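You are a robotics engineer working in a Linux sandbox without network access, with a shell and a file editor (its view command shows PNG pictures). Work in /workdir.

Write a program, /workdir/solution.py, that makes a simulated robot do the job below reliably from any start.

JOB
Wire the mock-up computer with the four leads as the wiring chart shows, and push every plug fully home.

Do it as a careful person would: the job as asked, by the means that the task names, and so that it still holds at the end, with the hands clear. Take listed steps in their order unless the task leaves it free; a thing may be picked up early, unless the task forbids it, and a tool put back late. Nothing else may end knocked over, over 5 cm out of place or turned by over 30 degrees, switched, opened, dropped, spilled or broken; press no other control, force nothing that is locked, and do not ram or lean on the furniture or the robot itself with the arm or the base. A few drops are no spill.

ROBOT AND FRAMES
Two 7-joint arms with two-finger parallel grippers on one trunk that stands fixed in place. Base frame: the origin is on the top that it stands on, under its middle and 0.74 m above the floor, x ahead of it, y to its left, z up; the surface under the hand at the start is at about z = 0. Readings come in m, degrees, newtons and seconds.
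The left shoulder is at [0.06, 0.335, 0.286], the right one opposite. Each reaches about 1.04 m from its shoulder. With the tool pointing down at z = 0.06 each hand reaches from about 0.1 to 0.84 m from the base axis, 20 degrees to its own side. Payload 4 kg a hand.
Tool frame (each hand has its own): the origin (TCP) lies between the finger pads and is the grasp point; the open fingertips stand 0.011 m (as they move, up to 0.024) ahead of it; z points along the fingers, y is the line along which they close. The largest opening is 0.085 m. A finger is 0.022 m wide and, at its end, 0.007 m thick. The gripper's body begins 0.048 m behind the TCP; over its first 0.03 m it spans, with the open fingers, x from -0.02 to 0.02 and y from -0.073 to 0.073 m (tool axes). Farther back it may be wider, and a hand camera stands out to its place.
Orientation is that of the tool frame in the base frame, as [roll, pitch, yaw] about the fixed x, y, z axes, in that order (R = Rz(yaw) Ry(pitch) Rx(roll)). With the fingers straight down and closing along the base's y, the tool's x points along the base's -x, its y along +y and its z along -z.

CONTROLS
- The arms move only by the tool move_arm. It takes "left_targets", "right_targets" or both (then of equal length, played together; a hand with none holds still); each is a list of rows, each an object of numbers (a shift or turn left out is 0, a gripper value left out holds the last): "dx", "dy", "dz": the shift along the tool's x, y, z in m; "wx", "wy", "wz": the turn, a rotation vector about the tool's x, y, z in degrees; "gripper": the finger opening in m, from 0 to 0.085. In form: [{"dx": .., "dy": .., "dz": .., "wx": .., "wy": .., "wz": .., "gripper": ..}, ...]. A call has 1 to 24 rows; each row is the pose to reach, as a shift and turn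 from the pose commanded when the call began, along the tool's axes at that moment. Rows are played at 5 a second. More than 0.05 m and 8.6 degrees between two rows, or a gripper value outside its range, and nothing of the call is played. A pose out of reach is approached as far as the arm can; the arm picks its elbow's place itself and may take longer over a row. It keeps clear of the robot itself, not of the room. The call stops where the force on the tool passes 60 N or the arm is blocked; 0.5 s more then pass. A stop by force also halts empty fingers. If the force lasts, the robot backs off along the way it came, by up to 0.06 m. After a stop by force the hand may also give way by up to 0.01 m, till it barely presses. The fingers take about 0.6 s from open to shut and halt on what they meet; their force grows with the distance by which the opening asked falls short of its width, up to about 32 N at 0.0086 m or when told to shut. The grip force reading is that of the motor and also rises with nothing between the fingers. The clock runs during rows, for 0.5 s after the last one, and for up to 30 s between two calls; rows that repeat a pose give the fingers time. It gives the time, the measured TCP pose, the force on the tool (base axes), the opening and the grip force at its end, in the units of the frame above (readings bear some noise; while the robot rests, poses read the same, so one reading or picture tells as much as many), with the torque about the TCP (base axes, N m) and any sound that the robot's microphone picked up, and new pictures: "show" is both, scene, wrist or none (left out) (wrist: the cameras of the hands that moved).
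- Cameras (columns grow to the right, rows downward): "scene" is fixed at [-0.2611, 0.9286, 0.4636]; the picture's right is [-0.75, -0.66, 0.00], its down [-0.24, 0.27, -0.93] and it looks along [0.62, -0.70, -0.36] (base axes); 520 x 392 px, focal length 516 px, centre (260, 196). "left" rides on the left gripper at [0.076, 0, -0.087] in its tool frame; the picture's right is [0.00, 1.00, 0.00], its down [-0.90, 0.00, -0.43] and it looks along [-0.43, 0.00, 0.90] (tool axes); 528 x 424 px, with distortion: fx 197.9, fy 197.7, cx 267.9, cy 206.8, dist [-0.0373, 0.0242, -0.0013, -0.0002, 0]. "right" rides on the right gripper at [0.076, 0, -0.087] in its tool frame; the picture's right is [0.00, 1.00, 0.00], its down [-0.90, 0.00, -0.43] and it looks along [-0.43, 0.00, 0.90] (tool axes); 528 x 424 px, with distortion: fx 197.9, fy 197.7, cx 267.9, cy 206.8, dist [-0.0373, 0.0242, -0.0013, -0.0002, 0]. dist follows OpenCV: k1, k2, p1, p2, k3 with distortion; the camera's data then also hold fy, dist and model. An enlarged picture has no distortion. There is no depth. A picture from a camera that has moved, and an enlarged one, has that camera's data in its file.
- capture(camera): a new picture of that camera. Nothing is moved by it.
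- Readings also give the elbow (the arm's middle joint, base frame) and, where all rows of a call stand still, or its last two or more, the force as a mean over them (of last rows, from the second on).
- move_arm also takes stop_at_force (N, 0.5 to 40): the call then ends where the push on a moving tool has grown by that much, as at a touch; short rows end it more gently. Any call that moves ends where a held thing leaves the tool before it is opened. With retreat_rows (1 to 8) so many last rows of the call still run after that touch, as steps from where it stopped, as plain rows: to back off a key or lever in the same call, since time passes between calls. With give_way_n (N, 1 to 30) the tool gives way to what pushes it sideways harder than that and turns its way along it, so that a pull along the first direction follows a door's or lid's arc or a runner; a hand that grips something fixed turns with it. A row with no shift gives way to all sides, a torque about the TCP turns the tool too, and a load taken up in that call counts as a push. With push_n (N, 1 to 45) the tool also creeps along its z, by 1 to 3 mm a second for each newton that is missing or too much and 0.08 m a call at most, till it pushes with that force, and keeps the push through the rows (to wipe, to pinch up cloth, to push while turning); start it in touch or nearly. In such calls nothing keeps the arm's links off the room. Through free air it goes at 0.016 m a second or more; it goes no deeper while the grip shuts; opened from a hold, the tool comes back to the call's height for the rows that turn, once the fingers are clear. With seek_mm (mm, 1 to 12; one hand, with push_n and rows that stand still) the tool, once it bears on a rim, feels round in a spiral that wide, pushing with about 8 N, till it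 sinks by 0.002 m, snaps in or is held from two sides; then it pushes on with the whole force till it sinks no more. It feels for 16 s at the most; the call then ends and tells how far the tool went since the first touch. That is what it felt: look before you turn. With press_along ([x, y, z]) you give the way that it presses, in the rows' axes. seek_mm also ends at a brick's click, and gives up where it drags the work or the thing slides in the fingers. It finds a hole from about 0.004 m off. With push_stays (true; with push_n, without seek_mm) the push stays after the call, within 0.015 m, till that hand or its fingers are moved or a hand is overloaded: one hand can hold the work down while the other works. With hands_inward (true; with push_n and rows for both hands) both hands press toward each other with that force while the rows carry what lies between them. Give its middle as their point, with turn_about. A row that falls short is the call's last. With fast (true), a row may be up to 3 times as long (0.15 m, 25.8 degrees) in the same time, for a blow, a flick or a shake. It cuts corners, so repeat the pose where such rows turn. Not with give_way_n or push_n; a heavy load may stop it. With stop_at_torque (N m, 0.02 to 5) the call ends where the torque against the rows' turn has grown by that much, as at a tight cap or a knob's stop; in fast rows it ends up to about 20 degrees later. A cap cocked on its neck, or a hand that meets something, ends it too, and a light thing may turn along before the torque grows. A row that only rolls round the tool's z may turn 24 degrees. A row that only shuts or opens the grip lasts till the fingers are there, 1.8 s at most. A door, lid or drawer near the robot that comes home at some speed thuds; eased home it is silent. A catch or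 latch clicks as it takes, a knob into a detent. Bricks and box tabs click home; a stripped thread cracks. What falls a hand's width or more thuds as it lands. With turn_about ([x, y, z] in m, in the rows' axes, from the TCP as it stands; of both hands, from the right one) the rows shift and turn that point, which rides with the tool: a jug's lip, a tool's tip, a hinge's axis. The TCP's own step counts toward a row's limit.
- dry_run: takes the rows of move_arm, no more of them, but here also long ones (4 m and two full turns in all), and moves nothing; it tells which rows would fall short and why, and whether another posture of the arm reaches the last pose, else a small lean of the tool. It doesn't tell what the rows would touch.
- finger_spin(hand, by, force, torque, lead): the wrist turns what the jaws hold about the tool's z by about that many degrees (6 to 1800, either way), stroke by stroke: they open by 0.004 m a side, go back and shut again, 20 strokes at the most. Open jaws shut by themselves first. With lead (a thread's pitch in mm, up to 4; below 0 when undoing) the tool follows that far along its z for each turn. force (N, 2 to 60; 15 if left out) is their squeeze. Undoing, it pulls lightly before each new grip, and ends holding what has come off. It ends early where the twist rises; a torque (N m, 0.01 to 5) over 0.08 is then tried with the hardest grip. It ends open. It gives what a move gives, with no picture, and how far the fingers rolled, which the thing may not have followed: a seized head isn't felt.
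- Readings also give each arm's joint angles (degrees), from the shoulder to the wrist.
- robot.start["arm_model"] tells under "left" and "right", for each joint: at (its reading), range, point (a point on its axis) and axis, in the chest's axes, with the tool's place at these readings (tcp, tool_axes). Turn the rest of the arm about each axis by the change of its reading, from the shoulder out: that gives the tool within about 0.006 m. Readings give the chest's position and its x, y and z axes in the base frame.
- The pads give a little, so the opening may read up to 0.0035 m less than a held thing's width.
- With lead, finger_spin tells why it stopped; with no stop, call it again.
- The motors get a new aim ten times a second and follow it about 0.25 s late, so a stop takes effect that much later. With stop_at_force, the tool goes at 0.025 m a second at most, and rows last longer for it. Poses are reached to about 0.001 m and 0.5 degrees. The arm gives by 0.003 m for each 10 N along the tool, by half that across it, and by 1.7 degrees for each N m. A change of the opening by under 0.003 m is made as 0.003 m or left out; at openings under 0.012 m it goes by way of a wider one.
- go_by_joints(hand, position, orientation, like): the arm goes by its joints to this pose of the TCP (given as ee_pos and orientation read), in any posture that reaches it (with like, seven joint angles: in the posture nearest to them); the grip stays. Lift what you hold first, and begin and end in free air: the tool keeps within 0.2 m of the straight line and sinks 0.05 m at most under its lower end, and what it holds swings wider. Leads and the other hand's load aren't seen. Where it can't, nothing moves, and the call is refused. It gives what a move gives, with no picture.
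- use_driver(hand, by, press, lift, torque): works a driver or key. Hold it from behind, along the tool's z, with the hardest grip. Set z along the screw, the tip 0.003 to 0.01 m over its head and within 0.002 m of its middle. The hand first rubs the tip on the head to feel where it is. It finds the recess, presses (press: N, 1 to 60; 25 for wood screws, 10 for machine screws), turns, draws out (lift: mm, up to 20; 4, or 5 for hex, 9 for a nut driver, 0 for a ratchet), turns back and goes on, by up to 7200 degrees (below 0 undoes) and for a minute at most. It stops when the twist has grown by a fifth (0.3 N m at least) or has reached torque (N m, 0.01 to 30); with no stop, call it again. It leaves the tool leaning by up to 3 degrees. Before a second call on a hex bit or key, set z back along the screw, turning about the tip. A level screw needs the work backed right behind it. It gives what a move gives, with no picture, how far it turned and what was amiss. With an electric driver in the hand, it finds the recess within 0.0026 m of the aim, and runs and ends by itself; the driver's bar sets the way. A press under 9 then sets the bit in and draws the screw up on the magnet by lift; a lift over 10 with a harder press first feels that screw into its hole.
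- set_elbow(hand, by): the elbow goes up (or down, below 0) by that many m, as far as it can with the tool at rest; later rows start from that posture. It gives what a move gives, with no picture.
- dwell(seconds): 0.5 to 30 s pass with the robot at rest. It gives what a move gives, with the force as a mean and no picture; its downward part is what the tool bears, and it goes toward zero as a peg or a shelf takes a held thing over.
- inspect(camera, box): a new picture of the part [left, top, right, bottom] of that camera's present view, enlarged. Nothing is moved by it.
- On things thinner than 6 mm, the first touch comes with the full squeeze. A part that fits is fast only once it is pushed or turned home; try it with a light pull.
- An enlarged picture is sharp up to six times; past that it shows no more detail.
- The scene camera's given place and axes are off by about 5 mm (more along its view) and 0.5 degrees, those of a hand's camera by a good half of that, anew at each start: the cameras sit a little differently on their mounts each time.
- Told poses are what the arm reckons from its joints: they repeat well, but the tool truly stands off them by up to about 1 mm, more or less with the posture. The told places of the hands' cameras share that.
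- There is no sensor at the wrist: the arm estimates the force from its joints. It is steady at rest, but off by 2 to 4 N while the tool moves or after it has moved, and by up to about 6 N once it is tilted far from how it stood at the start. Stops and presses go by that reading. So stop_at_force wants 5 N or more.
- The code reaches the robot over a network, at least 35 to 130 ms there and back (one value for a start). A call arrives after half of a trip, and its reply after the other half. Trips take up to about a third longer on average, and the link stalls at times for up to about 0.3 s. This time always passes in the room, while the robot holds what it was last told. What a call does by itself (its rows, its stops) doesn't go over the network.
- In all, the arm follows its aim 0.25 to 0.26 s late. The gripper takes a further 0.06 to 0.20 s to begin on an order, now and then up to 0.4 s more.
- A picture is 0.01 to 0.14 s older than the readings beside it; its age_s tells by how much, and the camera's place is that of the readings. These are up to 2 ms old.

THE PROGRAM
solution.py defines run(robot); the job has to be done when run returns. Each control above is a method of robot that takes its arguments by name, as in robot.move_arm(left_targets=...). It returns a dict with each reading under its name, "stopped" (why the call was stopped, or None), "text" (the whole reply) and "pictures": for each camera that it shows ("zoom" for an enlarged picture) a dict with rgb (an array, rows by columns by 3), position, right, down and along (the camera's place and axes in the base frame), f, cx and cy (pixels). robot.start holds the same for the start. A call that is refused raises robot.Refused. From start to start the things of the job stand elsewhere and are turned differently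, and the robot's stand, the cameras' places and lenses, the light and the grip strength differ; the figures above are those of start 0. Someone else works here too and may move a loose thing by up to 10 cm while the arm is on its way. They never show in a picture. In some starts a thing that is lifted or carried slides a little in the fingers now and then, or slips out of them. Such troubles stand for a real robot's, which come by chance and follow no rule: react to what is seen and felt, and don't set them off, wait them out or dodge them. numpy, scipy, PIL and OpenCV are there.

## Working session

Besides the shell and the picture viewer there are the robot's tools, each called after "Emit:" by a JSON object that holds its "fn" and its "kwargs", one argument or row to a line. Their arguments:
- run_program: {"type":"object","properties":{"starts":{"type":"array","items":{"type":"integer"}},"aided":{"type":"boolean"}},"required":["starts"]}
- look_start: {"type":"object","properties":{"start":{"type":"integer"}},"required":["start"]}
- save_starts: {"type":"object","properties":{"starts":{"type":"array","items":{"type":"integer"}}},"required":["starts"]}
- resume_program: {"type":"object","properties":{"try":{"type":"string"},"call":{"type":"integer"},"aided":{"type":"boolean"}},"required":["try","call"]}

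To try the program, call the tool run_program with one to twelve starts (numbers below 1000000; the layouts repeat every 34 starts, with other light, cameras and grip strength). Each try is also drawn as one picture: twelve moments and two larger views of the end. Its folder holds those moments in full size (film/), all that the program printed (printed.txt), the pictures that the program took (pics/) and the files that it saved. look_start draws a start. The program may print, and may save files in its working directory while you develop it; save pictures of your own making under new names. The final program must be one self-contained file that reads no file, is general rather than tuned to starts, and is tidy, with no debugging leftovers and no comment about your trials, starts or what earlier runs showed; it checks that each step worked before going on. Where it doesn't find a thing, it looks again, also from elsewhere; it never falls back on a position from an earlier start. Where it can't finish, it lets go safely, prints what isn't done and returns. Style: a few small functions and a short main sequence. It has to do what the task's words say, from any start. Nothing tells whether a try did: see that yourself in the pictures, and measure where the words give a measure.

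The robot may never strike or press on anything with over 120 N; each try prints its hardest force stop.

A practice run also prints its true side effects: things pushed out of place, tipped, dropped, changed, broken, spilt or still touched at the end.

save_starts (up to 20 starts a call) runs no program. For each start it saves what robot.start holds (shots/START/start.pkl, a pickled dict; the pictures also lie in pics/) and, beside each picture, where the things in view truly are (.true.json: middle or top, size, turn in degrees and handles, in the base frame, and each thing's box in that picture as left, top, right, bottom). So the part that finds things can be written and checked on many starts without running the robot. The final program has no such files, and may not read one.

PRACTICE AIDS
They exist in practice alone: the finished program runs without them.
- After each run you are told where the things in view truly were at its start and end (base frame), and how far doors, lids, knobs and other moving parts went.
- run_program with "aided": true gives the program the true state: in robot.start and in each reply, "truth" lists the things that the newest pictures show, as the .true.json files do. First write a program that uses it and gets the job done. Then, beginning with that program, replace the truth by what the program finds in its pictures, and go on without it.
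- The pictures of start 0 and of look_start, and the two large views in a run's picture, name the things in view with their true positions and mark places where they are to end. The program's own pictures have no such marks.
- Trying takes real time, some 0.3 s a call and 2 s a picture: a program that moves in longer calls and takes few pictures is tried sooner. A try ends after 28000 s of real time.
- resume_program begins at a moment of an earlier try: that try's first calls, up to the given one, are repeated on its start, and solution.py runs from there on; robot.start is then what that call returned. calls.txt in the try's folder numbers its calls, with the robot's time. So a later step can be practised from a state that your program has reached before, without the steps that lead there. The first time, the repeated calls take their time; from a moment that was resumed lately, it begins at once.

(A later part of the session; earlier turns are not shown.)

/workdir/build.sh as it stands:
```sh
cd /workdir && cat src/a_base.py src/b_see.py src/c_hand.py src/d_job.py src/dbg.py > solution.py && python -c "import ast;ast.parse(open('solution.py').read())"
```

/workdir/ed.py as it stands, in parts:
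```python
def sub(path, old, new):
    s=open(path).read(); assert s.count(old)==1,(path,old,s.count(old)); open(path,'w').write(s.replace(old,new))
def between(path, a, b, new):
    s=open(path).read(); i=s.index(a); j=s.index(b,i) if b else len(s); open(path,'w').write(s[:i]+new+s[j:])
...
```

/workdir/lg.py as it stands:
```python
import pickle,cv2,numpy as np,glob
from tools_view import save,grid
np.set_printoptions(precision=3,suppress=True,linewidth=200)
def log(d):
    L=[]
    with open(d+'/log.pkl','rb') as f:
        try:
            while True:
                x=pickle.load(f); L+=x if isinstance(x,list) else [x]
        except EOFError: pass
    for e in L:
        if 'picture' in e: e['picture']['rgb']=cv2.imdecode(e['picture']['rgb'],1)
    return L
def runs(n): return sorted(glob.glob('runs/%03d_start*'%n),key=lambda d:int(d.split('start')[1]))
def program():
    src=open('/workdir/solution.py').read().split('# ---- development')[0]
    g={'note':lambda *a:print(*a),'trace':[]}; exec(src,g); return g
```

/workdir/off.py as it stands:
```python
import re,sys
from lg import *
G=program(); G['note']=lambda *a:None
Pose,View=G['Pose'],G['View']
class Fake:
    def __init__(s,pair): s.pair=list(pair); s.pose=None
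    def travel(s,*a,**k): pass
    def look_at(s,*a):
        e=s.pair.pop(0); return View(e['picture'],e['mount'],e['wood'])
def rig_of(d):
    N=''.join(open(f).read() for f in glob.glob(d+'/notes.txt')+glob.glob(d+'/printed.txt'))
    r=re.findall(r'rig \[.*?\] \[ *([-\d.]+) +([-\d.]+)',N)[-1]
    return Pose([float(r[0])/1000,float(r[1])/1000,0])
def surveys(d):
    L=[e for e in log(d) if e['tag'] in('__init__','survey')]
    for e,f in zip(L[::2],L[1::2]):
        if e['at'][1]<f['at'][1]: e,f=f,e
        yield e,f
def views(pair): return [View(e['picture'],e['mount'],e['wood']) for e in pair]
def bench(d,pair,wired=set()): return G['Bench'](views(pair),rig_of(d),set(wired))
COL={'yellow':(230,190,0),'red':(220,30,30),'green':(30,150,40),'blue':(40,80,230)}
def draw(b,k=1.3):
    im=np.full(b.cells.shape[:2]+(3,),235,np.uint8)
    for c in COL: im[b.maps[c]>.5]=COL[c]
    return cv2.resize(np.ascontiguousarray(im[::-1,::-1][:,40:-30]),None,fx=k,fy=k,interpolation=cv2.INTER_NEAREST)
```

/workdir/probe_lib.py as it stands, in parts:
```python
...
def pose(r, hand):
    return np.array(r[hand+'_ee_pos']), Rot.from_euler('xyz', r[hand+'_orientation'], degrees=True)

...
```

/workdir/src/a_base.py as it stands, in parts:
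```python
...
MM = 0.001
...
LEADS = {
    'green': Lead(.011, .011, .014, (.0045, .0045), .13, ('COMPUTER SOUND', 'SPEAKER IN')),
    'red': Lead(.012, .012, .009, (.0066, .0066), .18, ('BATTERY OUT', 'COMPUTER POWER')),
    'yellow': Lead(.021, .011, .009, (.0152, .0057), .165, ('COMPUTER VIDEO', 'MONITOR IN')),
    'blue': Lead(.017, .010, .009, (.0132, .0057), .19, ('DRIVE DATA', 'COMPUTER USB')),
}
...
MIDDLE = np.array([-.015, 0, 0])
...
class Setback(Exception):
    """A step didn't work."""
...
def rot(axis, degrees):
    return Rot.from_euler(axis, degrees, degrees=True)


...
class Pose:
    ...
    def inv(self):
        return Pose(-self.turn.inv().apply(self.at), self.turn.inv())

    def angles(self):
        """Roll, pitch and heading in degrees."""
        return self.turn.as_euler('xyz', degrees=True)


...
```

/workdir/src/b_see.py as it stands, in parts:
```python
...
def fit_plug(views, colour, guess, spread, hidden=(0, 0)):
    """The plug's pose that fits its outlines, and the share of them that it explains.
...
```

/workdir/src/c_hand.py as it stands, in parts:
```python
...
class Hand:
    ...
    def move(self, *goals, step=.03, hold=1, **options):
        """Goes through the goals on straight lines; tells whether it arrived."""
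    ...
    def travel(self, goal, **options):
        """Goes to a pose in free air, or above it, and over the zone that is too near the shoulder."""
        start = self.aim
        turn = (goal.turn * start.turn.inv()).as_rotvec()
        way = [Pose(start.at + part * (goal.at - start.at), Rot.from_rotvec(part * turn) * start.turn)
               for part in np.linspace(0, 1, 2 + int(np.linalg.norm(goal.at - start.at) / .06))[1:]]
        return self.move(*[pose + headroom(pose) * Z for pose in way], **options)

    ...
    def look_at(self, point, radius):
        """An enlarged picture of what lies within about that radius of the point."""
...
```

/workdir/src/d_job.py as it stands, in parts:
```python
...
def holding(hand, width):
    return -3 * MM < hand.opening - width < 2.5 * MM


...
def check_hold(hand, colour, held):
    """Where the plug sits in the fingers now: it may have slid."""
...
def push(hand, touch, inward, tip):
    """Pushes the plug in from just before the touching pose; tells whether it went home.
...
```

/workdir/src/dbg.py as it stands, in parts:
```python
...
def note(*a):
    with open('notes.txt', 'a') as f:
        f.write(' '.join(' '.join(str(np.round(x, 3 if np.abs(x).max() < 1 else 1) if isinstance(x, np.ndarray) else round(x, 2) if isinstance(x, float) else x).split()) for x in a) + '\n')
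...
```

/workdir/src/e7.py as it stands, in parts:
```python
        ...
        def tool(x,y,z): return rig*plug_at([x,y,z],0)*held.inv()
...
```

```bash
cd /workdir && cat src/d_job.py
```

```text
# ---------------------------------------------------------------- looking around

def find_rig(hand):
    """The rig's rough pose, from above."""
    for y in (.2, .35, .05):
        if not hand.travel(Pose([.38, y, .36], down())):
            continue
        view = hand.look()
        bench = lattice(span(.25, .34, .005), span(.07, .35, .005), 0)
        hand.wood = view.wood = np.median(sample(view.rgb, view.project(bench)), (0, 1))
        rig, fit = match_rig(view, [.43, .2, 0], (.14, .32), 4 * MM)
        if fit > .2:
            hand.travel(Pose(rig([-.09, 0, .27]), down()))
            rig, fit = match_rig(hand.look(), rig.at, (.025, .025), MM)
        if fit > .3:
            yield rig


def measure_rig(hand):
    """The rig's exact pose from close views of its sockets, which also calibrate the camera."""
    stations = ((0, .10, .06), (-30, .05, .07), (30, .05, .07), (0, .01, .07))
    for rough in find_rig(hand):
        pictures = []
        for socket, (heading, back, up) in zip(SOCKET_Y, stations[:1] + stations * 2):
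            middle = socket_pose(rough, socket).at
            hand.travel(Pose(middle, down(heading)) * Pose([back, 0, -up]))
            pictures.append(hand.look_at(middle, .03).picture)
        rig, mount, found = fit_rig(rough, pictures)
        note('rig', rough.at, rig.at * 1000, rig.angles(), mount[:3] * 1000, np.degrees(mount[3:]), found)
        if found >= 6:
            hand.mount = mount
            return rig
    raise Setback('the rig was not found')


def under_loop(colour, points, margin):
    """Whether points (rig's frame) lie in or by the loop that this lead makes once it is wired."""
    left, right = (SOCKET_Y[socket] for socket in LEADS[colour].sockets)
    across = np.abs(points[..., 1] - (left + right) / 2) / ((left - right) / 2 + margin)
    back = np.clip(-points[..., 0] - .04, 0, None) / (LEADS[colour].loop - .04 + margin)
    return across ** 1.7 + back ** 1.7 < 1


def grown(mask, cells):
    return cv2.dilate(np.uint8(mask > .5), cv2.getStructuringElement(cv2.MORPH_ELLIPSE, (2 * cells + 1,) * 2))


def survey(hand, rig, shift):
    """Two views from above: of the bench's left half and of its right half."""
    views = []
    for side in (1, -1):
        hand.travel(Pose(rig(shift + [-.10, side * .17, .25]), down()), grip=OPEN)
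        views.append(hand.look_at(rig([-.15, side * .19, 0]), .2))
    return views


def looks_taken(view, rig, socket):
    """Whether the socket's colour shows where its plug would be."""
    body = lattice(span(-BODY, -.016, MM), span(-.003, .003, MM), 0)
    return view.shows(COLOUR_AT[socket], socket_pose(rig, socket)(body)).mean() > .4


class Bench:
    """A map of the leads in front of the rig, and the loose plugs in it (rig's frame)."""
    STEP = 2 * MM

    def __init__(self, views, rig, wired):
        self.rig, self.wired = rig, wired
        self.cells = lattice(span(-.35, -.012, self.STEP), span(-.42, .42, self.STEP), .006)
        self.maps = {colour: np.zeros(self.cells.shape[:2], np.float32) for colour in LEADS}
        points, left = rig(self.cells), self.cells[..., 1] > 0
        for (view, half), colour in product(zip(views, (left, ~left)), LEADS):
            seen = view.shows(colour, points) * half
            for socket in wired & set(LEADS[colour].sockets):
                seen[in_line_with(view, colour, socket_pose(rig, socket), points, 4 * MM)] = 0
            self.maps[colour] += seen
        self.plugs = {colour: self.find_plugs(colour) for colour in LEADS}
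        self.loose = [colour for colour in LEADS if len(self.empty(colour)) == 2]
        self.unfinished = [colour for colour in LEADS if len(self.empty(colour)) == 1] + self.loose

    def empty(self, colour):
        return [socket for socket in LEADS[colour].sockets if socket not in self.wired]

    def find_plugs(self, colour):
        wanted, plugs = len(self.empty(colour)), []
        if wanted:
            fit, heading = match_plug(self.maps[colour], self.STEP, LEADS[colour].width, span(-180, 170, 10))
            fit[self.cells[..., 0] > -.022] = 0
        while len(plugs) < wanted and fit.max() > .4:
            cell = np.unravel_index(fit.argmax(), fit.shape)
            plugs.append(plug_at(self.cells[cell], heading[cell]))
            note('   seen', colour, self.cells[cell][:2], heading[cell], round(float(fit.max()), 2))
            for x in (-.015, -.03):
                fit[np.linalg.norm(self.cells - plugs[-1]([x, 0, 0]), axis=-1) < .014] = 0
        return plugs

    def side_of(self, colour, plug):
        """A lead is bent like a hairpin: 1 for its left plug, -1 for its right one."""
        rest = [other.at for other in self.plugs[colour] if other is not plug] or self.cells[self.maps[colour] > .5]
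        return 1 if plug.inv()(rest)[:, 1].mean() < 0 else -1

    def crosses(self, top, below):
        """Whether the one lead is seen to cut the other one in pieces."""
        _, pieces, sizes, _ = cv2.connectedComponentsWithStats(np.uint8(self.maps[below] > .5))
        _, joints = cv2.connectedComponents(grown(self.maps[top], 2) & grown(self.maps[below], 6))
        both = (pieces > 0) & (joints > 0) & (sizes[pieces, cv2.CC_STAT_AREA] >= 8)
        return len(set(zip(joints[both], pieces[both]))) > len(set(joints[both]))

    def in_the_way(self, colour):
        """The loose leads with a plug that this one would cover once it is wired."""
        return [other for other in self.loose if other != colour
                and any(under_loop(colour, plug(SPINE), .025).any() for plug in self.plugs[other])]

    def clutter(self, colours, points):
        """For each set of points, the share of them that those leads take up."""
        taken = np.float32(sum(self.maps[colour] for colour in colours) + np.zeros(self.cells.shape[:2]))
        return sample(taken, (points - self.cells[0, 0])[..., 1::-1] / self.STEP).mean(1)

    def awkward(self, colour, spots, scatter=0.):
        """How awkward it is to pick a plug from each of those spots: near the robot, or among cables."""
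        cost = sum(3 * np.clip(radius + scatter - np.linalg.norm(self.rig(spots) - foot, axis=1), 0, None)
                   for foot, radius in zip(FEET, (.26, .21, .21)))
        patch = lattice(span(-.06, .06, 3 * MM), span(-.06, .06, 3 * MM), 0).reshape(-1, 3)
        for radius in (.02, .03, .03 + scatter):
            disc = patch[np.linalg.norm(patch, axis=1) < radius]
            cost += self.clutter(set(LEADS) - {colour}, spots[:, None] + disc)
        return cost

    def other_end(self, colour, plug, side, socket):
        """Where a lead's second plug has to land while its first goes into that socket, and what that costs.

        There is no landing if it can as well stay where it lies."""
        seat = MIDDLE + SOCKET_Y[socket] * Y
        offsets = lattice(span(-.11, -.07, .01), span(.1, .2, .01), 0).reshape(-1, 3)
        spots = seat + offsets * [1, -side, 1]
        cost = .2 + self.awkward(colour, spots, .015) + np.linalg.norm(offsets - [-.085, .12, 0], axis=1)
        options = [(cost.min(), plug_at(spots[cost.argmin()], 0))]
        crossed = any(self.crosses(other, colour) for other in self.loose if other != colour)
        for mate in self.plugs[colour]:
            way = seat - mate(MIDDLE)
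            spread = min(side * way[1], side * mate.inv()(seat)[1] + .015)
            if mate is not plug and not crossed and spread > .04 and np.linalg.norm(way) < .26:
                options.append((self.awkward(colour, mate(MIDDLE)[None])[0] + abs(spread - .14) / 2, None))
        return min(options, key=lambda option: option[0])

    def covered(self, colour, spots):
        """A cost for those spots where the leads that are wired before this one will lie."""
        earlier = self.unfinished[:self.unfinished.index(colour)]
        return sum(weight * under_loop(other, spots, margin)
                   for other in earlier for margin, weight in ((.045, 1), (.06, .15), (.075, .1)))

    def free_spot(self, colour, plug, heading):
        """A pose nearby where that plug is easier to pick up."""
        lead, start = LEADS[colour], plug(MIDDLE)
        spots = lattice(span(-.18, -.06, .01), span(-.27, .3, .01), lead.height / 2).reshape(-1, 3)
        cost = np.abs(np.linalg.norm(spots - start, axis=1) - .03) + self.awkward(colour, spots) + self.covered(colour, spots)
        for socket in self.wired & set(lead.sockets):
            way = spots - MIDDLE - SOCKET_Y[socket] * Y
            across = way[:, 1] * (-1 if socket == lead.sockets[0] else 1)
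            cost += (np.linalg.norm(way, axis=1) > .24) + .1 * (across < 0) + .5 * (np.abs(across) < .05)
        return plug_at(spots[cost.argmin()], heading)

    def parking_spots(self, colour, side):
        """Poses for a lead's held plug and its other one where it lies clear of the robot and the other leads."""
        spots = lattice(span(-.24, -.06, .01), span(-.3, .3, .01), LEADS[colour].height / 2).reshape(-1, 3)
        place, choices = self.unfinished.index(colour), []
        held_cost = self.awkward(colour, spots) + self.covered(colour, spots) - .1 * spots[:, 0] * (spots[:, 0] < -.12)
        for heading, width in product((0, -25, 25, -50, 50, -75, 75), (.08, .12)):
            turn = rot('z', heading)
            mates = spots + turn.apply([-.03, -side * width, 0])
            hairpin = lattice(span(-.17, .025, .005), -side * span(-.015, width + .02, .005), 0).reshape(-1, 3)
            area = spots[:, None] + turn.apply(hairpin)
            cost = abs(heading) / 300 + held_cost + self.awkward(colour, mates, .015) + self.covered(colour, mates)
            cost += np.minimum(.6, 30 * self.clutter(self.unfinished[:place], area))
            cost += 3 * self.clutter(self.unfinished[place + 1:], area)
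            cost += 3 * ((np.abs(area[..., 1]) > .33) | (area[..., 0] > -.034)).any(1)
            for foot in FEET:
                cost += 3 * (np.linalg.norm(area - self.rig.inv()(foot), axis=-1) < .08).any(1)
            best = cost.argmin()
            choices.append((cost[best], plug_at(spots[best], heading), plug_at(mates[best], heading)))
        note('   parking cost', min(c[0] for c in choices))
        return min(choices, key=lambda choice: choice[0])[1:]


def look_closely(hand, colour, plug):
    """The plug's exact pose and the cables around it, from three views."""
    middle, views = plug([-.03, 0, 0]) * [1, 1, 0], []
    for station in ([-.02, .05, .2], [-.11, 0, .2], [-.02, -.05, .2]):
        hand.travel(Pose(middle + station - down().apply(hand.camera.at), down()))
        views.append(hand.look_at(middle, .06))
    plug, fit = measure_plug(views, colour, plug(MIDDLE))
    note('  close', colour, plug.at * 1000, plug.angles(), round(fit, 2))
    if fit < .45:
        raise Setback(f'the {colour} plug is not where it was seen')
    return plug, cable_points(views, colour, plug)


# ---------------------------------------------------------------- picking up and putting down

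Grasp = namedtuple('Grasp', 'cost tool held width direct')


def hits_rig(rig, wired, tool, opening):
    """Whether the hand would touch the rig there, or on its way down a plug that is already wired."""
    corners = np.r_[lattice((-.011, .011), (-.007 - opening / 2, .007 + opening / 2), (FINGERTIP, -.01)).reshape(-1, 3),
                    lattice((-.02, .02), (-.06, .06), -.045).reshape(-1, 3),
                    lattice((-.04, .10), (-.04, .04), -.08).reshape(-1, 3)]
    tool = rig.inv() * tool
    x, _, z = tool(corners).T
    if ((x > -.016) & (z < .018) | (x > -.003) & (z < .067) | (x > .035) & (z < .14)).any():
        return True
    across = [SOCKET_Y[socket] + side * LEADS[COLOUR_AT[socket]].width / 2 for socket in wired for side in (1, -1)]
    x, y, z = tool.inv()(lattice(span(-.045, 0, .015), across, (.01, .025, .04)).reshape(-1, 3)).T
    return ((np.abs(x) < .018) & (np.abs(y) < opening / 2 + .016 + .7 * np.clip(.012 - z, 0, None))).any()


def grasp_at(hold, width, about, lean, tilt, raised):
    """The tool's pose for a grip there, leaning along the plug and tilted across it."""
    on_body, slope = width > CABLE, np.radians(lean)
    depth = ((2.5 - 2 * raised) * MM if on_body else 6 * MM) - .011 * abs(np.sin(slope))
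    back = np.clip(-.029 * np.tan(slope), 0, .009) * (about == 0)
    tool = hold * Pose([-back, 0, -depth], rot('x', tilt) * down(about, lean)) * Pose([0, 0, -FINGERTIP])
    tips = lattice((-.011, .011), (-.011 - width / 2, .011 + width / 2), FINGERTIP)
    return tool + Z * max(0, MM - tool(tips)[..., 2].min())


def plan_grasp(bench, colour, plug, cables, socket, by_cable):
    """The best grasp: on the body, fit for plugging in if possible, else on a free stretch of the cable."""
    lead, best, options = LEADS[colour], Grasp(np.inf, *[None] * 4), []
    quarters, roll = divmod(plug.angles()[0] + 45, 90)
    best_tilt = np.sign(roll - 45) * 12 * (abs(roll - 45) > 28)
    plug = Pose(plug.at, rot('xyz', plug.angles() * [0, 1, 1]))
    holds = [(plug * Pose(MIDDLE), lead.height if quarters % 2 else lead.width, 10 * by_cable)]
    holds += [(hold, CABLE, 4 + .2 * index) for index, hold in enumerate(follow_cable(cables[colour], plug))]
    for (hold, width, cost), about, lean, tilt, raised in product(
            holds, (0, 180), range(-36, 37, 4), range(-12, 13, 4), (0, 1)):
        if width > CABLE or abs(tilt) < 5 and not raised:
            cost += about / 180 + .02 * abs(lean) + .1 * abs(tilt - best_tilt) + .3 * raised
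            options.append((cost, hold, width, about, lean, tilt, raised))
    for cost, hold, width, about, lean, tilt, raised in sorted(options, key=lambda option: option[0]):
        if cost >= best.cost:
            break
        tool, opening = grasp_at(hold, width, about, lean, tilt, raised), width + 8 * MM
        heading = (hold.angles()[2] + about + 180) % 360 - 180
        if (not -165 < heading < min(100, 95 + 100 * tool.at[1]) or headroom(tool)
                or hits_rig(bench.rig, bench.wired, tool, opening)):
            continue
        held = tool.inv() * plug * Pose([0, 0, 0], rot('x', tilt))
        direct = (width == lead.width and about == 0 and -18 < lean < 10
                  and not headroom(tool_for(bench.rig, socket, held, STANDOFF)))
        x, y, z = tool.inv()(np.concatenate([cables[c] for c in LEADS if width > CABLE or c != colour])).T
        touched = (np.abs(x) < .012) & (np.abs(y) < opening / 2 + 6 * MM) & (z < FINGERTIP + CABLE / 2)
        cost += .7 * touched.sum() + 2 * (not direct)
        if cost < best.cost:
            best, why = Grasp(cost, tool, held, width, direct), (about, lean, tilt, raised, int(touched.sum()))
    if best.tool: note('  grasp', best.cost, best.width * 1000, best.direct, why)
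    return best


def take(hand, grasp):
    """Grips the plug; tells where it sits in the tool's frame."""
    tool = grasp.tool
    above = tool + .015 * Z
    if not (hand.travel(tool + .09 * Z, grip=grasp.width + 8 * MM) and hand.move(above) and hand.move(above)):
        raise Setback('the hand did not get over the plug')
    hand.move(tool, step=5 * MM, stop_at_force=8)
    if hand.pose.at[2] - tool.at[2] > 2.5 * MM:
        raise Setback('something is in the way of the fingers')
    held = hand.pose.inv() * tool * grasp.held
    hand.squeeze(0)
    note('  took', round(hand.opening * 1000, 1), (held.at - grasp.held.at) * 1000)
    if not holding(hand, grasp.width):
        raise Setback('the fingers did not close on the plug')
    return Pose(held.at * [1, 0, 1] + grasp.held.at * Y, grasp.held.turn)


def holding(hand, width):
    return -3 * MM < hand.opening - width < 2.5 * MM


def aloft(tool):
    """The tool so high above that pose that a lead hangs clear. Far from the shoulder it leans outward."""
    outward = (tool.at - SHOULDER) * [1, 1, 0]
    reach = np.linalg.norm(outward)
    lean = Rot.from_rotvec(np.cross(outward / reach, Z) * np.clip(100 * (reach - .42), 0, 25), degrees=True)
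    return Pose([*tool.at[:2], .42], lean * down(tool.angles()[2] + 180))


def fly(hand, held, landing, side):
    """Lifts the whole lead by the held plug, lowers its other plug onto the landing, and lays it out sideways."""
    ahead = (hand.pose * held).turn.apply(X) * .06
    ahead[0] = max(ahead[0], .28 - hand.pose.at[0])
    top, high = aloft(hand.pose + ahead), aloft(landing * Pose([.073, -side * .012, 0]) * held.inv())
    low = landing * Pose([.05, side * .135, .055]) * held.inv()
    if not (hand.move(hand.pose + .07 * Z) and hand.move(top, stop_at_force=12)):
        raise Setback('the lead did not come free')
    if not (hand.travel(high, hold=6) and hand.move(high + -.07 * Z, low + headroom(low) * Z, step=.02)):
        raise Setback('the lead did not get to its place')


def put_down(hand, spot, held, lift):
    """Carries what the hand holds to the spot, that far above the bench, and lowers it."""
    tool = spot * held.inv()
    hand.move(Pose(hand.pose.at + Z * max(0, tool.at[2] + lift - hand.pose.at[2]), hand.pose.turn))
    hand.travel(tool + lift * Z)
    hand.move(tool + min(lift, .015) * Z)
    hand.move(tool + MM * Z, step=5 * MM, stop_at_force=8)


def let_go(hand):
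    """Opens the fingers a little and rises clear."""
    hand.squeeze(min(OPEN, hand.opening + 8 * MM))
    hand.move(hand.pose + Z * np.clip(.13 - hand.pose.at[2], 0, None))


def park(hand, bench, colour, end, held):
    """Lays the whole lead down where it is in no other one's way."""
    spot, landing = bench.parking_spots(colour, end.side)
    note('  park', colour, spot(MIDDLE), landing(MIDDLE), spot.angles()[2], end.side)
    fly(hand, held, bench.rig * landing, end.side)
    put_down(hand, bench.rig * spot, held, .05)


def set_aside(hand, bench, colour, end, held):
    """Moves a plug to where it can be picked up well: lifted by its body, or dragged by its cable."""
    lead, heading, lift, roll = LEADS[colour], end.plug.angles()[2], 4 * MM, 0
    if end.grasp.width > CABLE:
        backwards = held.turn.apply(X)[0] > 0
        heading, lift = 30 if backwards else np.clip(heading, -30, 30), .06
        roll = 40 * end.side * (end.grasp.width != lead.width)
    spot = bench.free_spot(colour, end.plug, heading) * Pose([0, 0, 7 * MM * bool(roll)], rot('x', roll))
    note('  aside', colour, spot(MIDDLE), heading, lift, roll)
    put_down(hand, bench.rig * spot, held, lift)


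# ---------------------------------------------------------------- plugging in

def tool_for(rig, socket, held, gap):
    """The tool's pose with the held plug's tip that far in front of the socket."""
    return socket_pose(rig, socket) * Pose([-gap - LEADS[COLOUR_AT[socket]].tip, 0, 0]) * held.inv()


def check_hold(hand, colour, held):
    """Where the plug sits in the fingers now: it may have slid."""
    if not holding(hand, LEADS[colour].width):
        raise Setback(f'the {colour} plug slipped out')
    expected = hand.pose * held
    views = [hand.look_at(expected(MIDDLE), .028)]
    firm, firm_fit = fit_plug(views, colour, expected, (1.5, 1.5, .3, .3, 1, 1.5), hidden=(-.0265, -.0015))
    slid, slid_fit = fit_plug(views, colour, expected, (5, 1.5, 3, .5, 10, 1.5), hidden=(-.0265, -.0015))
    for name, p, f in (('firm', firm, firm_fit), ('slid', slid, slid_fit)): note('  ', name, (expected.inv() * p).at * 1000, (expected.inv() * p).angles(), round(f, 2))
    plug = slid if slid_fit > firm_fit + .12 else firm
    change = expected.inv() * plug
    if max(firm_fit, slid_fit) < .5 or change(MIDDLE)[2] < -3.5 * MM or change.turn.magnitude() > np.radians(15):
        raise Setback(f'the {colour} plug has slid in the fingers')
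    return hand.pose.inv() * plug


def push(hand, touch, inward, tip):
    """Pushes the plug in from just before the touching pose; tells whether it went home.

    The arm gives under the load, so each step turns the tool back and yields to side forces."""
    home, side = False, np.zeros(3)
    for _ in range(24):
        turn = touch.turn * hand.pose.turn.inv() * hand.aim.turn
        if not hand.play([Pose(hand.aim.at + 2.5 * MM * inward + .2 * MM * side, turn)] * 2):
            break
        load, depth = -hand.force @ inward, (hand.pose.at - touch.at) @ inward
        side = (hand.force + load * inward) * (load > 5)
        trace.append((round(depth * 1000, 1), round(load), *side[1:].round().astype(int).tolist()))
        home = hand.snapped or (depth > tip - 2 * MM and load > 28)
        if home or load > (34 if depth > 2 * MM else 20):
            break
    note('   push', home, ' '.join('%s/%s(%s,%s)' % t for t in trace)); trace.clear()
    hand.move(hand.pose)
    return home


def plug_in(hand, rig, socket, held):
    """Aims the held plug at the socket and pushes it home, feeling around the aim if it misses."""
    colour, inward = COLOUR_AT[socket], rig.turn.apply(X)
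    for offset in ((0, 0), (0, 1.8), (0, -1.8), (1.5, 0), (-1.5, 0), (0, 3.6), (0, -3.6)):
        hand.move(tool_for(rig, socket, held, STANDOFF))
        held = check_hold(hand, colour, held)
        if not hand.move(tool_for(rig, socket, held, .008)):
            raise Setback(f'the hand did not get to {socket}')
        middle = socket_pose(rig, socket).at
        found, fit = match_socket(hand.look_at(middle, .025), rig, socket, 2.5 * MM)
        note('   aim', offset, (found - middle) * 1000, round(fit, 2))
        touch = tool_for(rig, socket, held, 0) + (found - middle) * (fit > .8) + np.r_[0, offset] * MM
        hand.move(touch + -4 * MM * inward)
        hand.move(touch + -1.5 * MM * inward)
        if push(hand, touch, inward, LEADS[colour].tip):
            return
    raise Setback(f'the {colour} plug does not go into {socket}')


def plug_in_socket(hand, rig, socket):
    """The pose of the plug that sticks in that socket, if there is one."""
    colour, seat = COLOUR_AT[socket], socket_pose(rig, socket)
    for heading in (0, 20, -20):
        hand.travel(Pose(seat([-.025, 0, .085]), down(heading)), grip=.05)
        view = hand.look_at(seat(MIDDLE), .035)
        if not looks_taken(view, rig, socket):
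            break
        for gap in (2 * MM, 9 * MM):
            plug, fit = fit_plug([view], colour, seat * Pose([-gap, 0, 0]), (4, 1, .3, 1, 2, 3), hidden=(-.012, 1))
            note('  home?', socket, (seat.inv() * plug).at * 1000, (seat.inv() * plug).angles(), round(fit, 2))
            if fit > .6:
                return plug
    return None


def is_home(hand, rig, socket):
    """Looks whether the socket's plug is fully home; one that stands out is pushed in again."""
    lead = LEADS[COLOUR_AT[socket]]
    for again in (True, True, True, False):
        plug = plug_in_socket(hand, rig, socket)
        if plug is None or (socket_pose(rig, socket).inv() * plug).at[0] > -1.6 * MM:
            return plug is not None
        if again:
            tool = plug * Pose([-.017, 0, .021], down(lean=-4))
            with suppress(Setback):
                held = take(hand, Grasp(0, tool, tool.inv() * plug, lead.width, True))
                if not push(hand, tool_for(rig, socket, held, 0), rig.turn.apply(X), lead.tip):
                    plug_in(hand, rig, socket, held)
            let_go(hand)
    return False


def connect(hand, bench, colour, end, held):
    """Takes the held plug to its socket, with the whole lead if that has to move, and plugs it in."""
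    rig = bench.rig
    if end.landing:
        note('  landing', end.landing(MIDDLE))
        fly(hand, held, rig * end.landing, end.side)
    clear = hand.pose + Z * max(0, .1 - hand.pose.at[2])
    if not (hand.move(clear) and hand.travel(tool_for(rig, end.socket, held, STANDOFF) + .05 * Z)):
        raise Setback(f'the {colour} plug did not get to {end.socket}')
    plug_in(hand, rig, end.socket, held)


# ---------------------------------------------------------------- the job

End = namedtuple('End', 'cost plug side socket landing grasp')


def look_around(hand, rig, wired, shift):
    """Maps the bench; a socket that doesn't look as expected gets a close look."""
    if hand.joints[1] < 0:
        hand.take_posture()
    views = survey(hand, rig, shift)
    for socket, y in SOCKET_Y.items():
        if looks_taken(views[y < 0], rig, socket) != (socket in wired):
            note('  doubt', socket, socket in wired)
            (wired.add if is_home(hand, rig, socket) else wired.discard)(socket)
    return Bench(views, rig, wired)


def next_lead(bench, parkings):
    """The lead to work on, and whether it only has to make way."""
    colour = min(bench.unfinished, key=lambda colour: (colour in bench.loose, bool(bench.in_the_way(colour))))
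    blocking = [other for other in bench.in_the_way(colour) if parkings[other] < 3]
    return (blocking[-1], True) if blocking else (colour, False)


def choose_end(hand, bench, colour, attempt):
    """The lead's handiest plug, with its socket and a grasp. Each new attempt goes about it in another way."""
    sockets, ends, inspected = bench.empty(colour), [], []
    for plug in bench.plugs[colour]:
        side = bench.side_of(colour, plug)
        socket = sockets[0 if side > 0 else -1]
        cost, landing = bench.other_end(colour, plug, side, socket) if colour in bench.loose else (0, None)
        ends.append(End(cost + bench.awkward(colour, plug(MIDDLE)[None])[0], plug, side, socket, landing, None))
    note('  ends', [(round(float(e.cost), 2), e.side, bool(e.landing)) for e in ends])
    for end in sorted(ends, key=lambda end: end.cost, reverse=attempt % 2 == 1):
        plug, cables = look_closely(hand, colour, bench.rig * end.plug)
        grasp = plan_grasp(bench, colour, plug, cables, end.socket, by_cable=attempt % 3 == 2)
        if grasp.tool is not None:
            inspected.append(end._replace(plug=bench.rig.inv() * plug, grasp=grasp))
        if grasp.cost < 1.5:
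            break
    if not inspected:
        raise Setback(f'no {colour} plug is in sight and in reach')
    return min(inspected, key=lambda end: end.grasp.cost)


def work_on(hand, bench, colour, make_way, attempt):
    """One step for this lead: it is parked, or one of its plugs is laid ready or plugged in."""
    end = choose_end(hand, bench, colour, attempt)
    step = connect if end.grasp.direct and not make_way else park if colour in bench.loose else set_aside
    note('  ->', step.__name__, end.socket, end.side)
    held = take(hand, end.grasp)
    try:
        step(hand, bench, colour, end, held)
    except Setback:
        if hand.opening > 2 * MM and 'left the tool' not in hand.stopped:
            hand.move(hand.pose + X * min(0, -.06 - bench.rig.inv()(hand.pose.at)[0]))
            put_down(hand, bench.rig * bench.free_spot(colour, bench.rig.inv() * hand.pose * held, 0), held, .07)
        raise
    let_go(hand)
    if step is connect:
        if not is_home(hand, bench.rig, end.socket):
            raise Setback(f'the {colour} plug did not stay in {end.socket}')
        bench.wired.add(end.socket)


def wire(hand, rig, wired):
    """Works through the leads, looking anew before each step, and checks every plug at the end."""
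    attempt, parkings = 0, Counter()
    shifts = np.array([(0, 0, 0), (-.05, .06, .03), (-.05, -.06, .03)])
    for _ in range(50):
        bench = look_around(hand, rig, wired, shifts[attempt % 3])
        try:
            if bench.unfinished:
                colour, make_way = next_lead(bench, parkings)
                note('==', colour, 'PARK' if make_way else 'WIRE', 'call', hand.robot.calls, 't', hand.robot.last['time'], {c: bench.in_the_way(c) for c in bench.loose})
                work_on(hand, bench, colour, make_way, attempt)
                parkings[colour] += make_way
            attempt = 0
        except Setback as setback:
            print(f'Trying again: {setback}.')
            attempt += 1
            let_go(hand)
        if len(wired) == len(SOCKET_Y):
            wired -= {socket for socket in sorted(wired, key=SOCKET_Y.get) if not is_home(hand, rig, socket)}
        if len(wired) == len(SOCKET_Y):
            return


def run(robot):
    hand, wired = Hand(robot, 'left'), set()
    try:
        Hand(robot, 'right').move(Pose([.25, -.5, .42], down(-40)))
        hand.take_posture()
        wire(hand, measure_rig(hand), wired)
    except (Setback, robot.Refused) as trouble:
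        print(f'Giving up: {trouble}.')
        let_go(hand)
    hand.travel(Pose([.3, hand.pose.at[1], .3], down()), grip=OPEN)
    missing = [socket for socket in SOCKET_Y if socket not in wired]
    print('Not done: no plug is home in ' + ', '.join(missing) + '.' if missing else 'All eight plugs are home.')
```

```bash
cd /workdir && cat t19b.py; cat ed.py; cat sm.py; ls
```

```text
import pickle,numpy as np
R=pickle.load(open('holds.pkl','rb')); O=pickle.load(open('t19.pkl','rb'))
E={}
for r,o in zip(R,O):
    tp=90-r['t'].get('tilt',90); b=max(o,key=lambda x:x[1]+.03*(x is o[0])); E.setdefault(r['c'],[]).append(b[0]-tp)
    if abs(tp)>6 or abs(b[0]-tp)>3.5: print(r['d'][5:],r['c'],'true',tp,'dz %.0f'%((r['t']['centre'][2]-.034)*1000),' | '.join('%.1f %.2f x%.1f z%.1f'%(x[0],x[1],x[2],x[4]) for x in o),'old %.2f %.2f'%(r['f'][6],r['s'][6]),r['p'][5:])
for c,e in E.items(): print(c,np.median(e).round(1),np.percentile(np.abs(e),[50,90,97]).round(1))
def sub(path, old, new):
    s=open(path).read(); assert s.count(old)==1,(path,old,s.count(old)); open(path,'w').write(s.replace(old,new))
def between(path, a, b, new):
    s=open(path).read(); i=s.index(a); j=s.index(b,i) if b else len(s); open(path,'w').write(s[:i]+new+s[j:])
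A,B,C,D='src/a_base.py','src/b_see.py','src/c_hand.py','src/d_job.py'
import re,sys
from lg import *
for d in runs(int(sys.argv[1])):
    N=open(d+'/notes.txt').read().splitlines(); out=[]
    for l in N:
        if l.startswith('=='): out.append(' |'+l.split()[1][0].upper()+l.split()[4])
        elif l.startswith('->'): out.append({'connect':'c','park':'P','set_aside':'A'}[l.split()[1]])
        elif l.startswith('landing'): out.append('^')
        elif l.startswith('grasp') and float(l.split()[1])>1.5: out.append('g%.0f'%float(l.split()[1]))
        elif l.startswith('push False'): out.append('x')
        elif l.startswith('doubt'): out.append(' '+l)
        elif l.startswith('Trying'): out.append(' <'+l[14:60]+'>')
        elif l.startswith('[call'): out.append(' '+l[:60])
        elif l.startswith('home?'):
            v=[float(x) for x in re.findall(r'-?\d+\.?\d*',l.split('[',1)[1])]
            if v[0]<-2.4 or v[-1]<.7: out.append(' h(%.1f,%.2f)'%(v[0],v[-1]))
    print(d.split('start')[1],''.join(out), N[-1][:30])
build.sh
colstat.py
e1.py
e2.py
ed.py
geo.py
hand.py
hold.py
hold2.py
holds.pkl
k2.py
k3.py
kin.py
land.py
lay.py
lg.py
m12.pkl
mate.py
off.py
ortho.py
pics
probe_lib.py
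qs.py
runs
sh2.py
shots
show.py
sim.py
sm.py
solution.py
src
start0
t1.py
t10.py
t11.py
t12.py
t13.py
t14.py
t15.py
t16.py
t17.py
t18.py
t19.pkl
t19.py
t19b.py
t2.py
t3.py
t4.py
t5.py
t6.py
t7.py
t8.py
t9.py
tools_view.py
tr.py
v
vis.py
```

```bash
cd /workdir && cat hold2.py; ls runs 2>/dev/null | tail -5; ls tries 2>/dev/null | tail
```

```text
from off import *
import pickle
R=[]
for d in runs(17)+runs(19)+runs(21)+runs(22):
    try: rig=rig_of(d)
    except: continue
    L=[e for e in log(d) if e['tag']=='check_hold']
    N=[l.strip() for l in open(d+'/notes.txt').read().splitlines()]
    I=[i for i,l in enumerate(N) if l.startswith('firm')]
    for i,e in zip(I,L):
        f,s=[[float(x) for x in re.findall(r'-?\d+\.?\d*',N[k])] for k in (i,i+1)]
        T=[t for t in e['truth'] if 'plug' in t['name'] and np.linalg.norm(np.array(t['centre'])-e['at']+[0,0,.021])<.018]
        if not T: continue
        t=T[0]; c=t['name'].split()[0]
        sock=min(G['LEADS'][c].sockets,key=lambda k:abs(rig.at[1]+G['SOCKET_Y'][k]-e['at'][1]))
        p=N[i+3][:10] if i+3<len(N) and N[i+3].startswith('push') else '-'
        e['picture']['rgb']=np.uint8(e['picture']['rgb'])
        R.append(dict(d=d,c=c,f=f,s=s,t=t,p=p,e=e,sock=sock,rig=(rig.at,)))
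pickle.dump(R,open('holds.pkl','wb'))
022_start55
022_start56
022_start57
022_start64
022_start67
```

```bash
cd /workdir && cat t19.py; python t19b.py
```

```text
from off import *
import pickle,sys
R=pickle.load(open('holds.pkl','rb')); rot,MIDDLE=G['rot'],G['MIDDLE']
out=[]
for r in R:
    e=r['e']; c=r['c']; rig=Pose(r['rig'][0]); v=View(e['picture'],e['mount'],e['wood'])
    ex=G['socket_pose'](rig,r['sock'])*Pose([-.035-G['LEADS'][c].tip,0,0])
    res=[]
    for p in (0,-15,-30):
        g=ex*Pose(MIDDLE,rot('y',p))*Pose(-MIDDLE)
        plug,fit=G['fit_plug']([v],c,g,(2,1.5,.5,.3,8,1.5),hidden=(-.0265,-.0015)); ch=ex.inv()*plug
        res.append((ch.angles()[1],fit,*((ch(MIDDLE)-MIDDLE)*1000)))
    out.append(res)
pickle.dump(out,open('t19.pkl','wb'))
017_start25 red true -1 dz -4 4.5 0.48 x-2.8 z-0.3 | 3.2 0.49 x-2.5 z-0.9 | -36.9 0.48 x-1.2 z-1.1 old 0.54 0.51 True 
019_start25 green true -30 dz -2 11.2 0.69 x0.5 z-1.2 | -38.5 0.79 x0.1 z-2.1 | -38.7 0.79 x0.0 z-2.1 old 0.48 0.89 True 
019_start25 green true -35 dz -12 -15.7 0.47 x-3.6 z-0.6 | -19.2 0.50 x-3.4 z-1.4 | -19.0 0.52 x-3.1 z-2.1 old 0.34 0.36 
019_start25 blue true -1 dz -1 6.8 0.81 x-2.7 z-0.3 | -26.7 0.76 x-2.2 z-1.2 | -26.0 0.79 x-2.1 z-1.5 old 0.80 0.82 True 
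021_start24 yellow true -13 dz -1 8.9 0.76 x-0.2 z0.6 | -14.1 0.90 x0.3 z-1.9 | -27.3 0.69 x-0.3 z1.2 old 0.80 0.88 False
021_start24 yellow true -15 dz 0 5.1 0.75 x-0.0 z0.6 | -15.0 0.91 x0.2 z-1.0 | -36.0 0.63 x0.3 z-0.4 old 0.77 0.88 False
021_start24 yellow true -15 dz -1 6.4 0.77 x-0.3 z0.2 | -23.5 0.84 x0.0 z-1.1 | -23.6 0.84 x0.0 z-1.1 old 0.79 0.80 True 
021_start24 red true -30 dz -8 -13.2 0.48 x-2.0 z-0.9 | -14.8 0.51 x-2.5 z-1.6 | -42.7 0.73 x-4.1 z-3.3 old 0.60 0.91 True 
022_start48 green true -7 dz -1 -3.2 0.90 x-0.7 z-0.9 | -4.0 0.92 x-0.6 z-1.1 | -36.7 0.67 x-0.4 z-0.4 old 0.90 0.94 False
022_start48 yellow true -9 dz -3 -5.9 0.95 x-0.6 z-1.9 | -6.1 0.95 x-0.6 z-1.9 | -41.0 0.81 x-1.1 z-0.9 old 0.93 0.95 True 
022_start51 green true -19 dz -1 -6.6 0.88 x0.2 z-1.3 | -8.8 0.92 x0.2 z-1.5 | -34.4 0.79 x-0.1 z-1.1 old 0.84 0.94 False
022_start51 green true -18 dz -1 -7.6 0.88 x1.2 z-1.2 | -8.3 0.92 x1.1 z-1.2 | -33.4 0.79 x0.8 z-0.6 old 0.81 0.94 False
022_start55 blue true 0 dz 0 4.0 0.92 x0.3 z-0.2 | -26.6 0.82 x0.6 z-1.0 | -27.0 0.81 x0.5 z-0.8 old 0.92 0.92 True 
022_start64 yellow true -9 dz -2 -6.1 0.95 x-0.3 z-2.3 | -6.1 0.95 x-0.3 z-2.3 | -47.4 0.80 x-0.7 z-1.3 old 0.94 0.95 True 
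022_start64 blue true -12 dz -1 -7.8 0.93 x0.8 z-1.5 | -7.7 0.92 x0.7 z-1.4 | -39.8 0.79 x0.4 z-0.7 old 0.84 0.92 True 
green 1.0 [1.3 3.1 9.6]
yellow 1.0 [1.1 1.9 3.1]
red 1.2 [1.3 2.3 3.2]
blue 0.6 [0.6 2.  4.1]
```

```bash
cd /workdir && cp src/d_job.py src/d_job_v3.py && python - <<'EOF'
from ed import *
between(D,'def check_hold(','def push(','''def check_hold(hand, colour, held):
    """Where the plug sits in the fingers now: it may have slid, or sagged at its tail."""
    if not holding(hand, LEADS[colour].width):
        raise Setback(f'the {colour} plug slipped out')
    expected, hidden = hand.pose * held, (-.0265, -.0015)
    views = [hand.look_at(expected(MIDDLE), .028)]
    fits = [fit_plug(views, colour, expected * Pose(MIDDLE, rot('y', -sag)) * Pose(-MIDDLE),
                     (2, 1.5, .5, .3, 8, 1.5), hidden) for sag in (0, 15, 30)]
    plug, fit = max(fits, key=lambda found: found[1] + .03 * (found is fits[0]))
    sag = -(expected.inv() * plug).angles()[1]
    note('   pivot', (expected.inv() * plug).at * 1000, (expected.inv() * plug).angles(), round(fit, 2))
    if sag > 15 or fit < .55:
        raise Setback(f'the {colour} plug has slid in the fingers')
    if sag < 3:
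        plug, fit = fit_plug(views, colour, expected, (1.5, 1.5, .3, .3, 1, 1.5), hidden)
    return hand.pose.inv() * plug


''')
sub(D,"for offset in ((0, 0), (0, 1.8),","for offset in ((0, 0), (0, 0), (0, 1.8),")
sub(D,'''    if not (hand.travel(tool + .09 * Z, grip=grasp.width + 8 * MM) and hand.move(above) and hand.move(above)):
        raise Setback('the hand did not get over the plug')
    hand.move(tool, step=5 * MM, stop_at_force=8)
    if hand.pose.at[2] - tool.at[2] > 2.5 * MM:
        raise Setback('something is in the way of the fingers')
''','''    if not (hand.travel(tool + .09 * Z, grip=grasp.width + 8 * MM) and hand.move(above)):
        raise Setback('the hand did not get over the plug')
    for _ in range(2):
        hand.move(above)
        hand.move(tool, step=5 * MM, stop_at_force=8)
        if hand.pose.at[2] - tool.at[2] < 2.5 * MM:
            break
    else:
        raise Setback('something is in the way of the fingers')
''')
EOF
sh build.sh && grep -n "def take" -A22 src/d_job.py
```

```text
260:def take(hand, grasp):
261-    """Grips the plug; tells where it sits in the tool's frame."""
262-    tool = grasp.tool
263-    above = tool + .015 * Z
264-    if not (hand.travel(tool + .09 * Z, grip=grasp.width + 8 * MM) and hand.move(above)):
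265-        raise Setback('the hand did not get over the plug')
266-    for _ in range(2):
267-        hand.move(above)
268-        hand.move(tool, step=5 * MM, stop_at_force=8)
269-        if hand.pose.at[2] - tool.at[2] < 2.5 * MM:
270-            break
271-    else:
272-        raise Setback('something is in the way of the fingers')
273-    held = hand.pose.inv() * tool * grasp.held
274-    hand.squeeze(0)
275-    note('  took', round(hand.opening * 1000, 1), (held.at - grasp.held.at) * 1000)
276-    if not holding(hand, grasp.width):
277-        raise Setback('the fingers did not close on the plug')
278-    return Pose(held.at * [1, 0, 1] + grasp.held.at * Y, grasp.held.turn)
279-
280-
281-def holding(hand, width):
282-    return -3 * MM < hand.opening - width < 2.5 * MM
```

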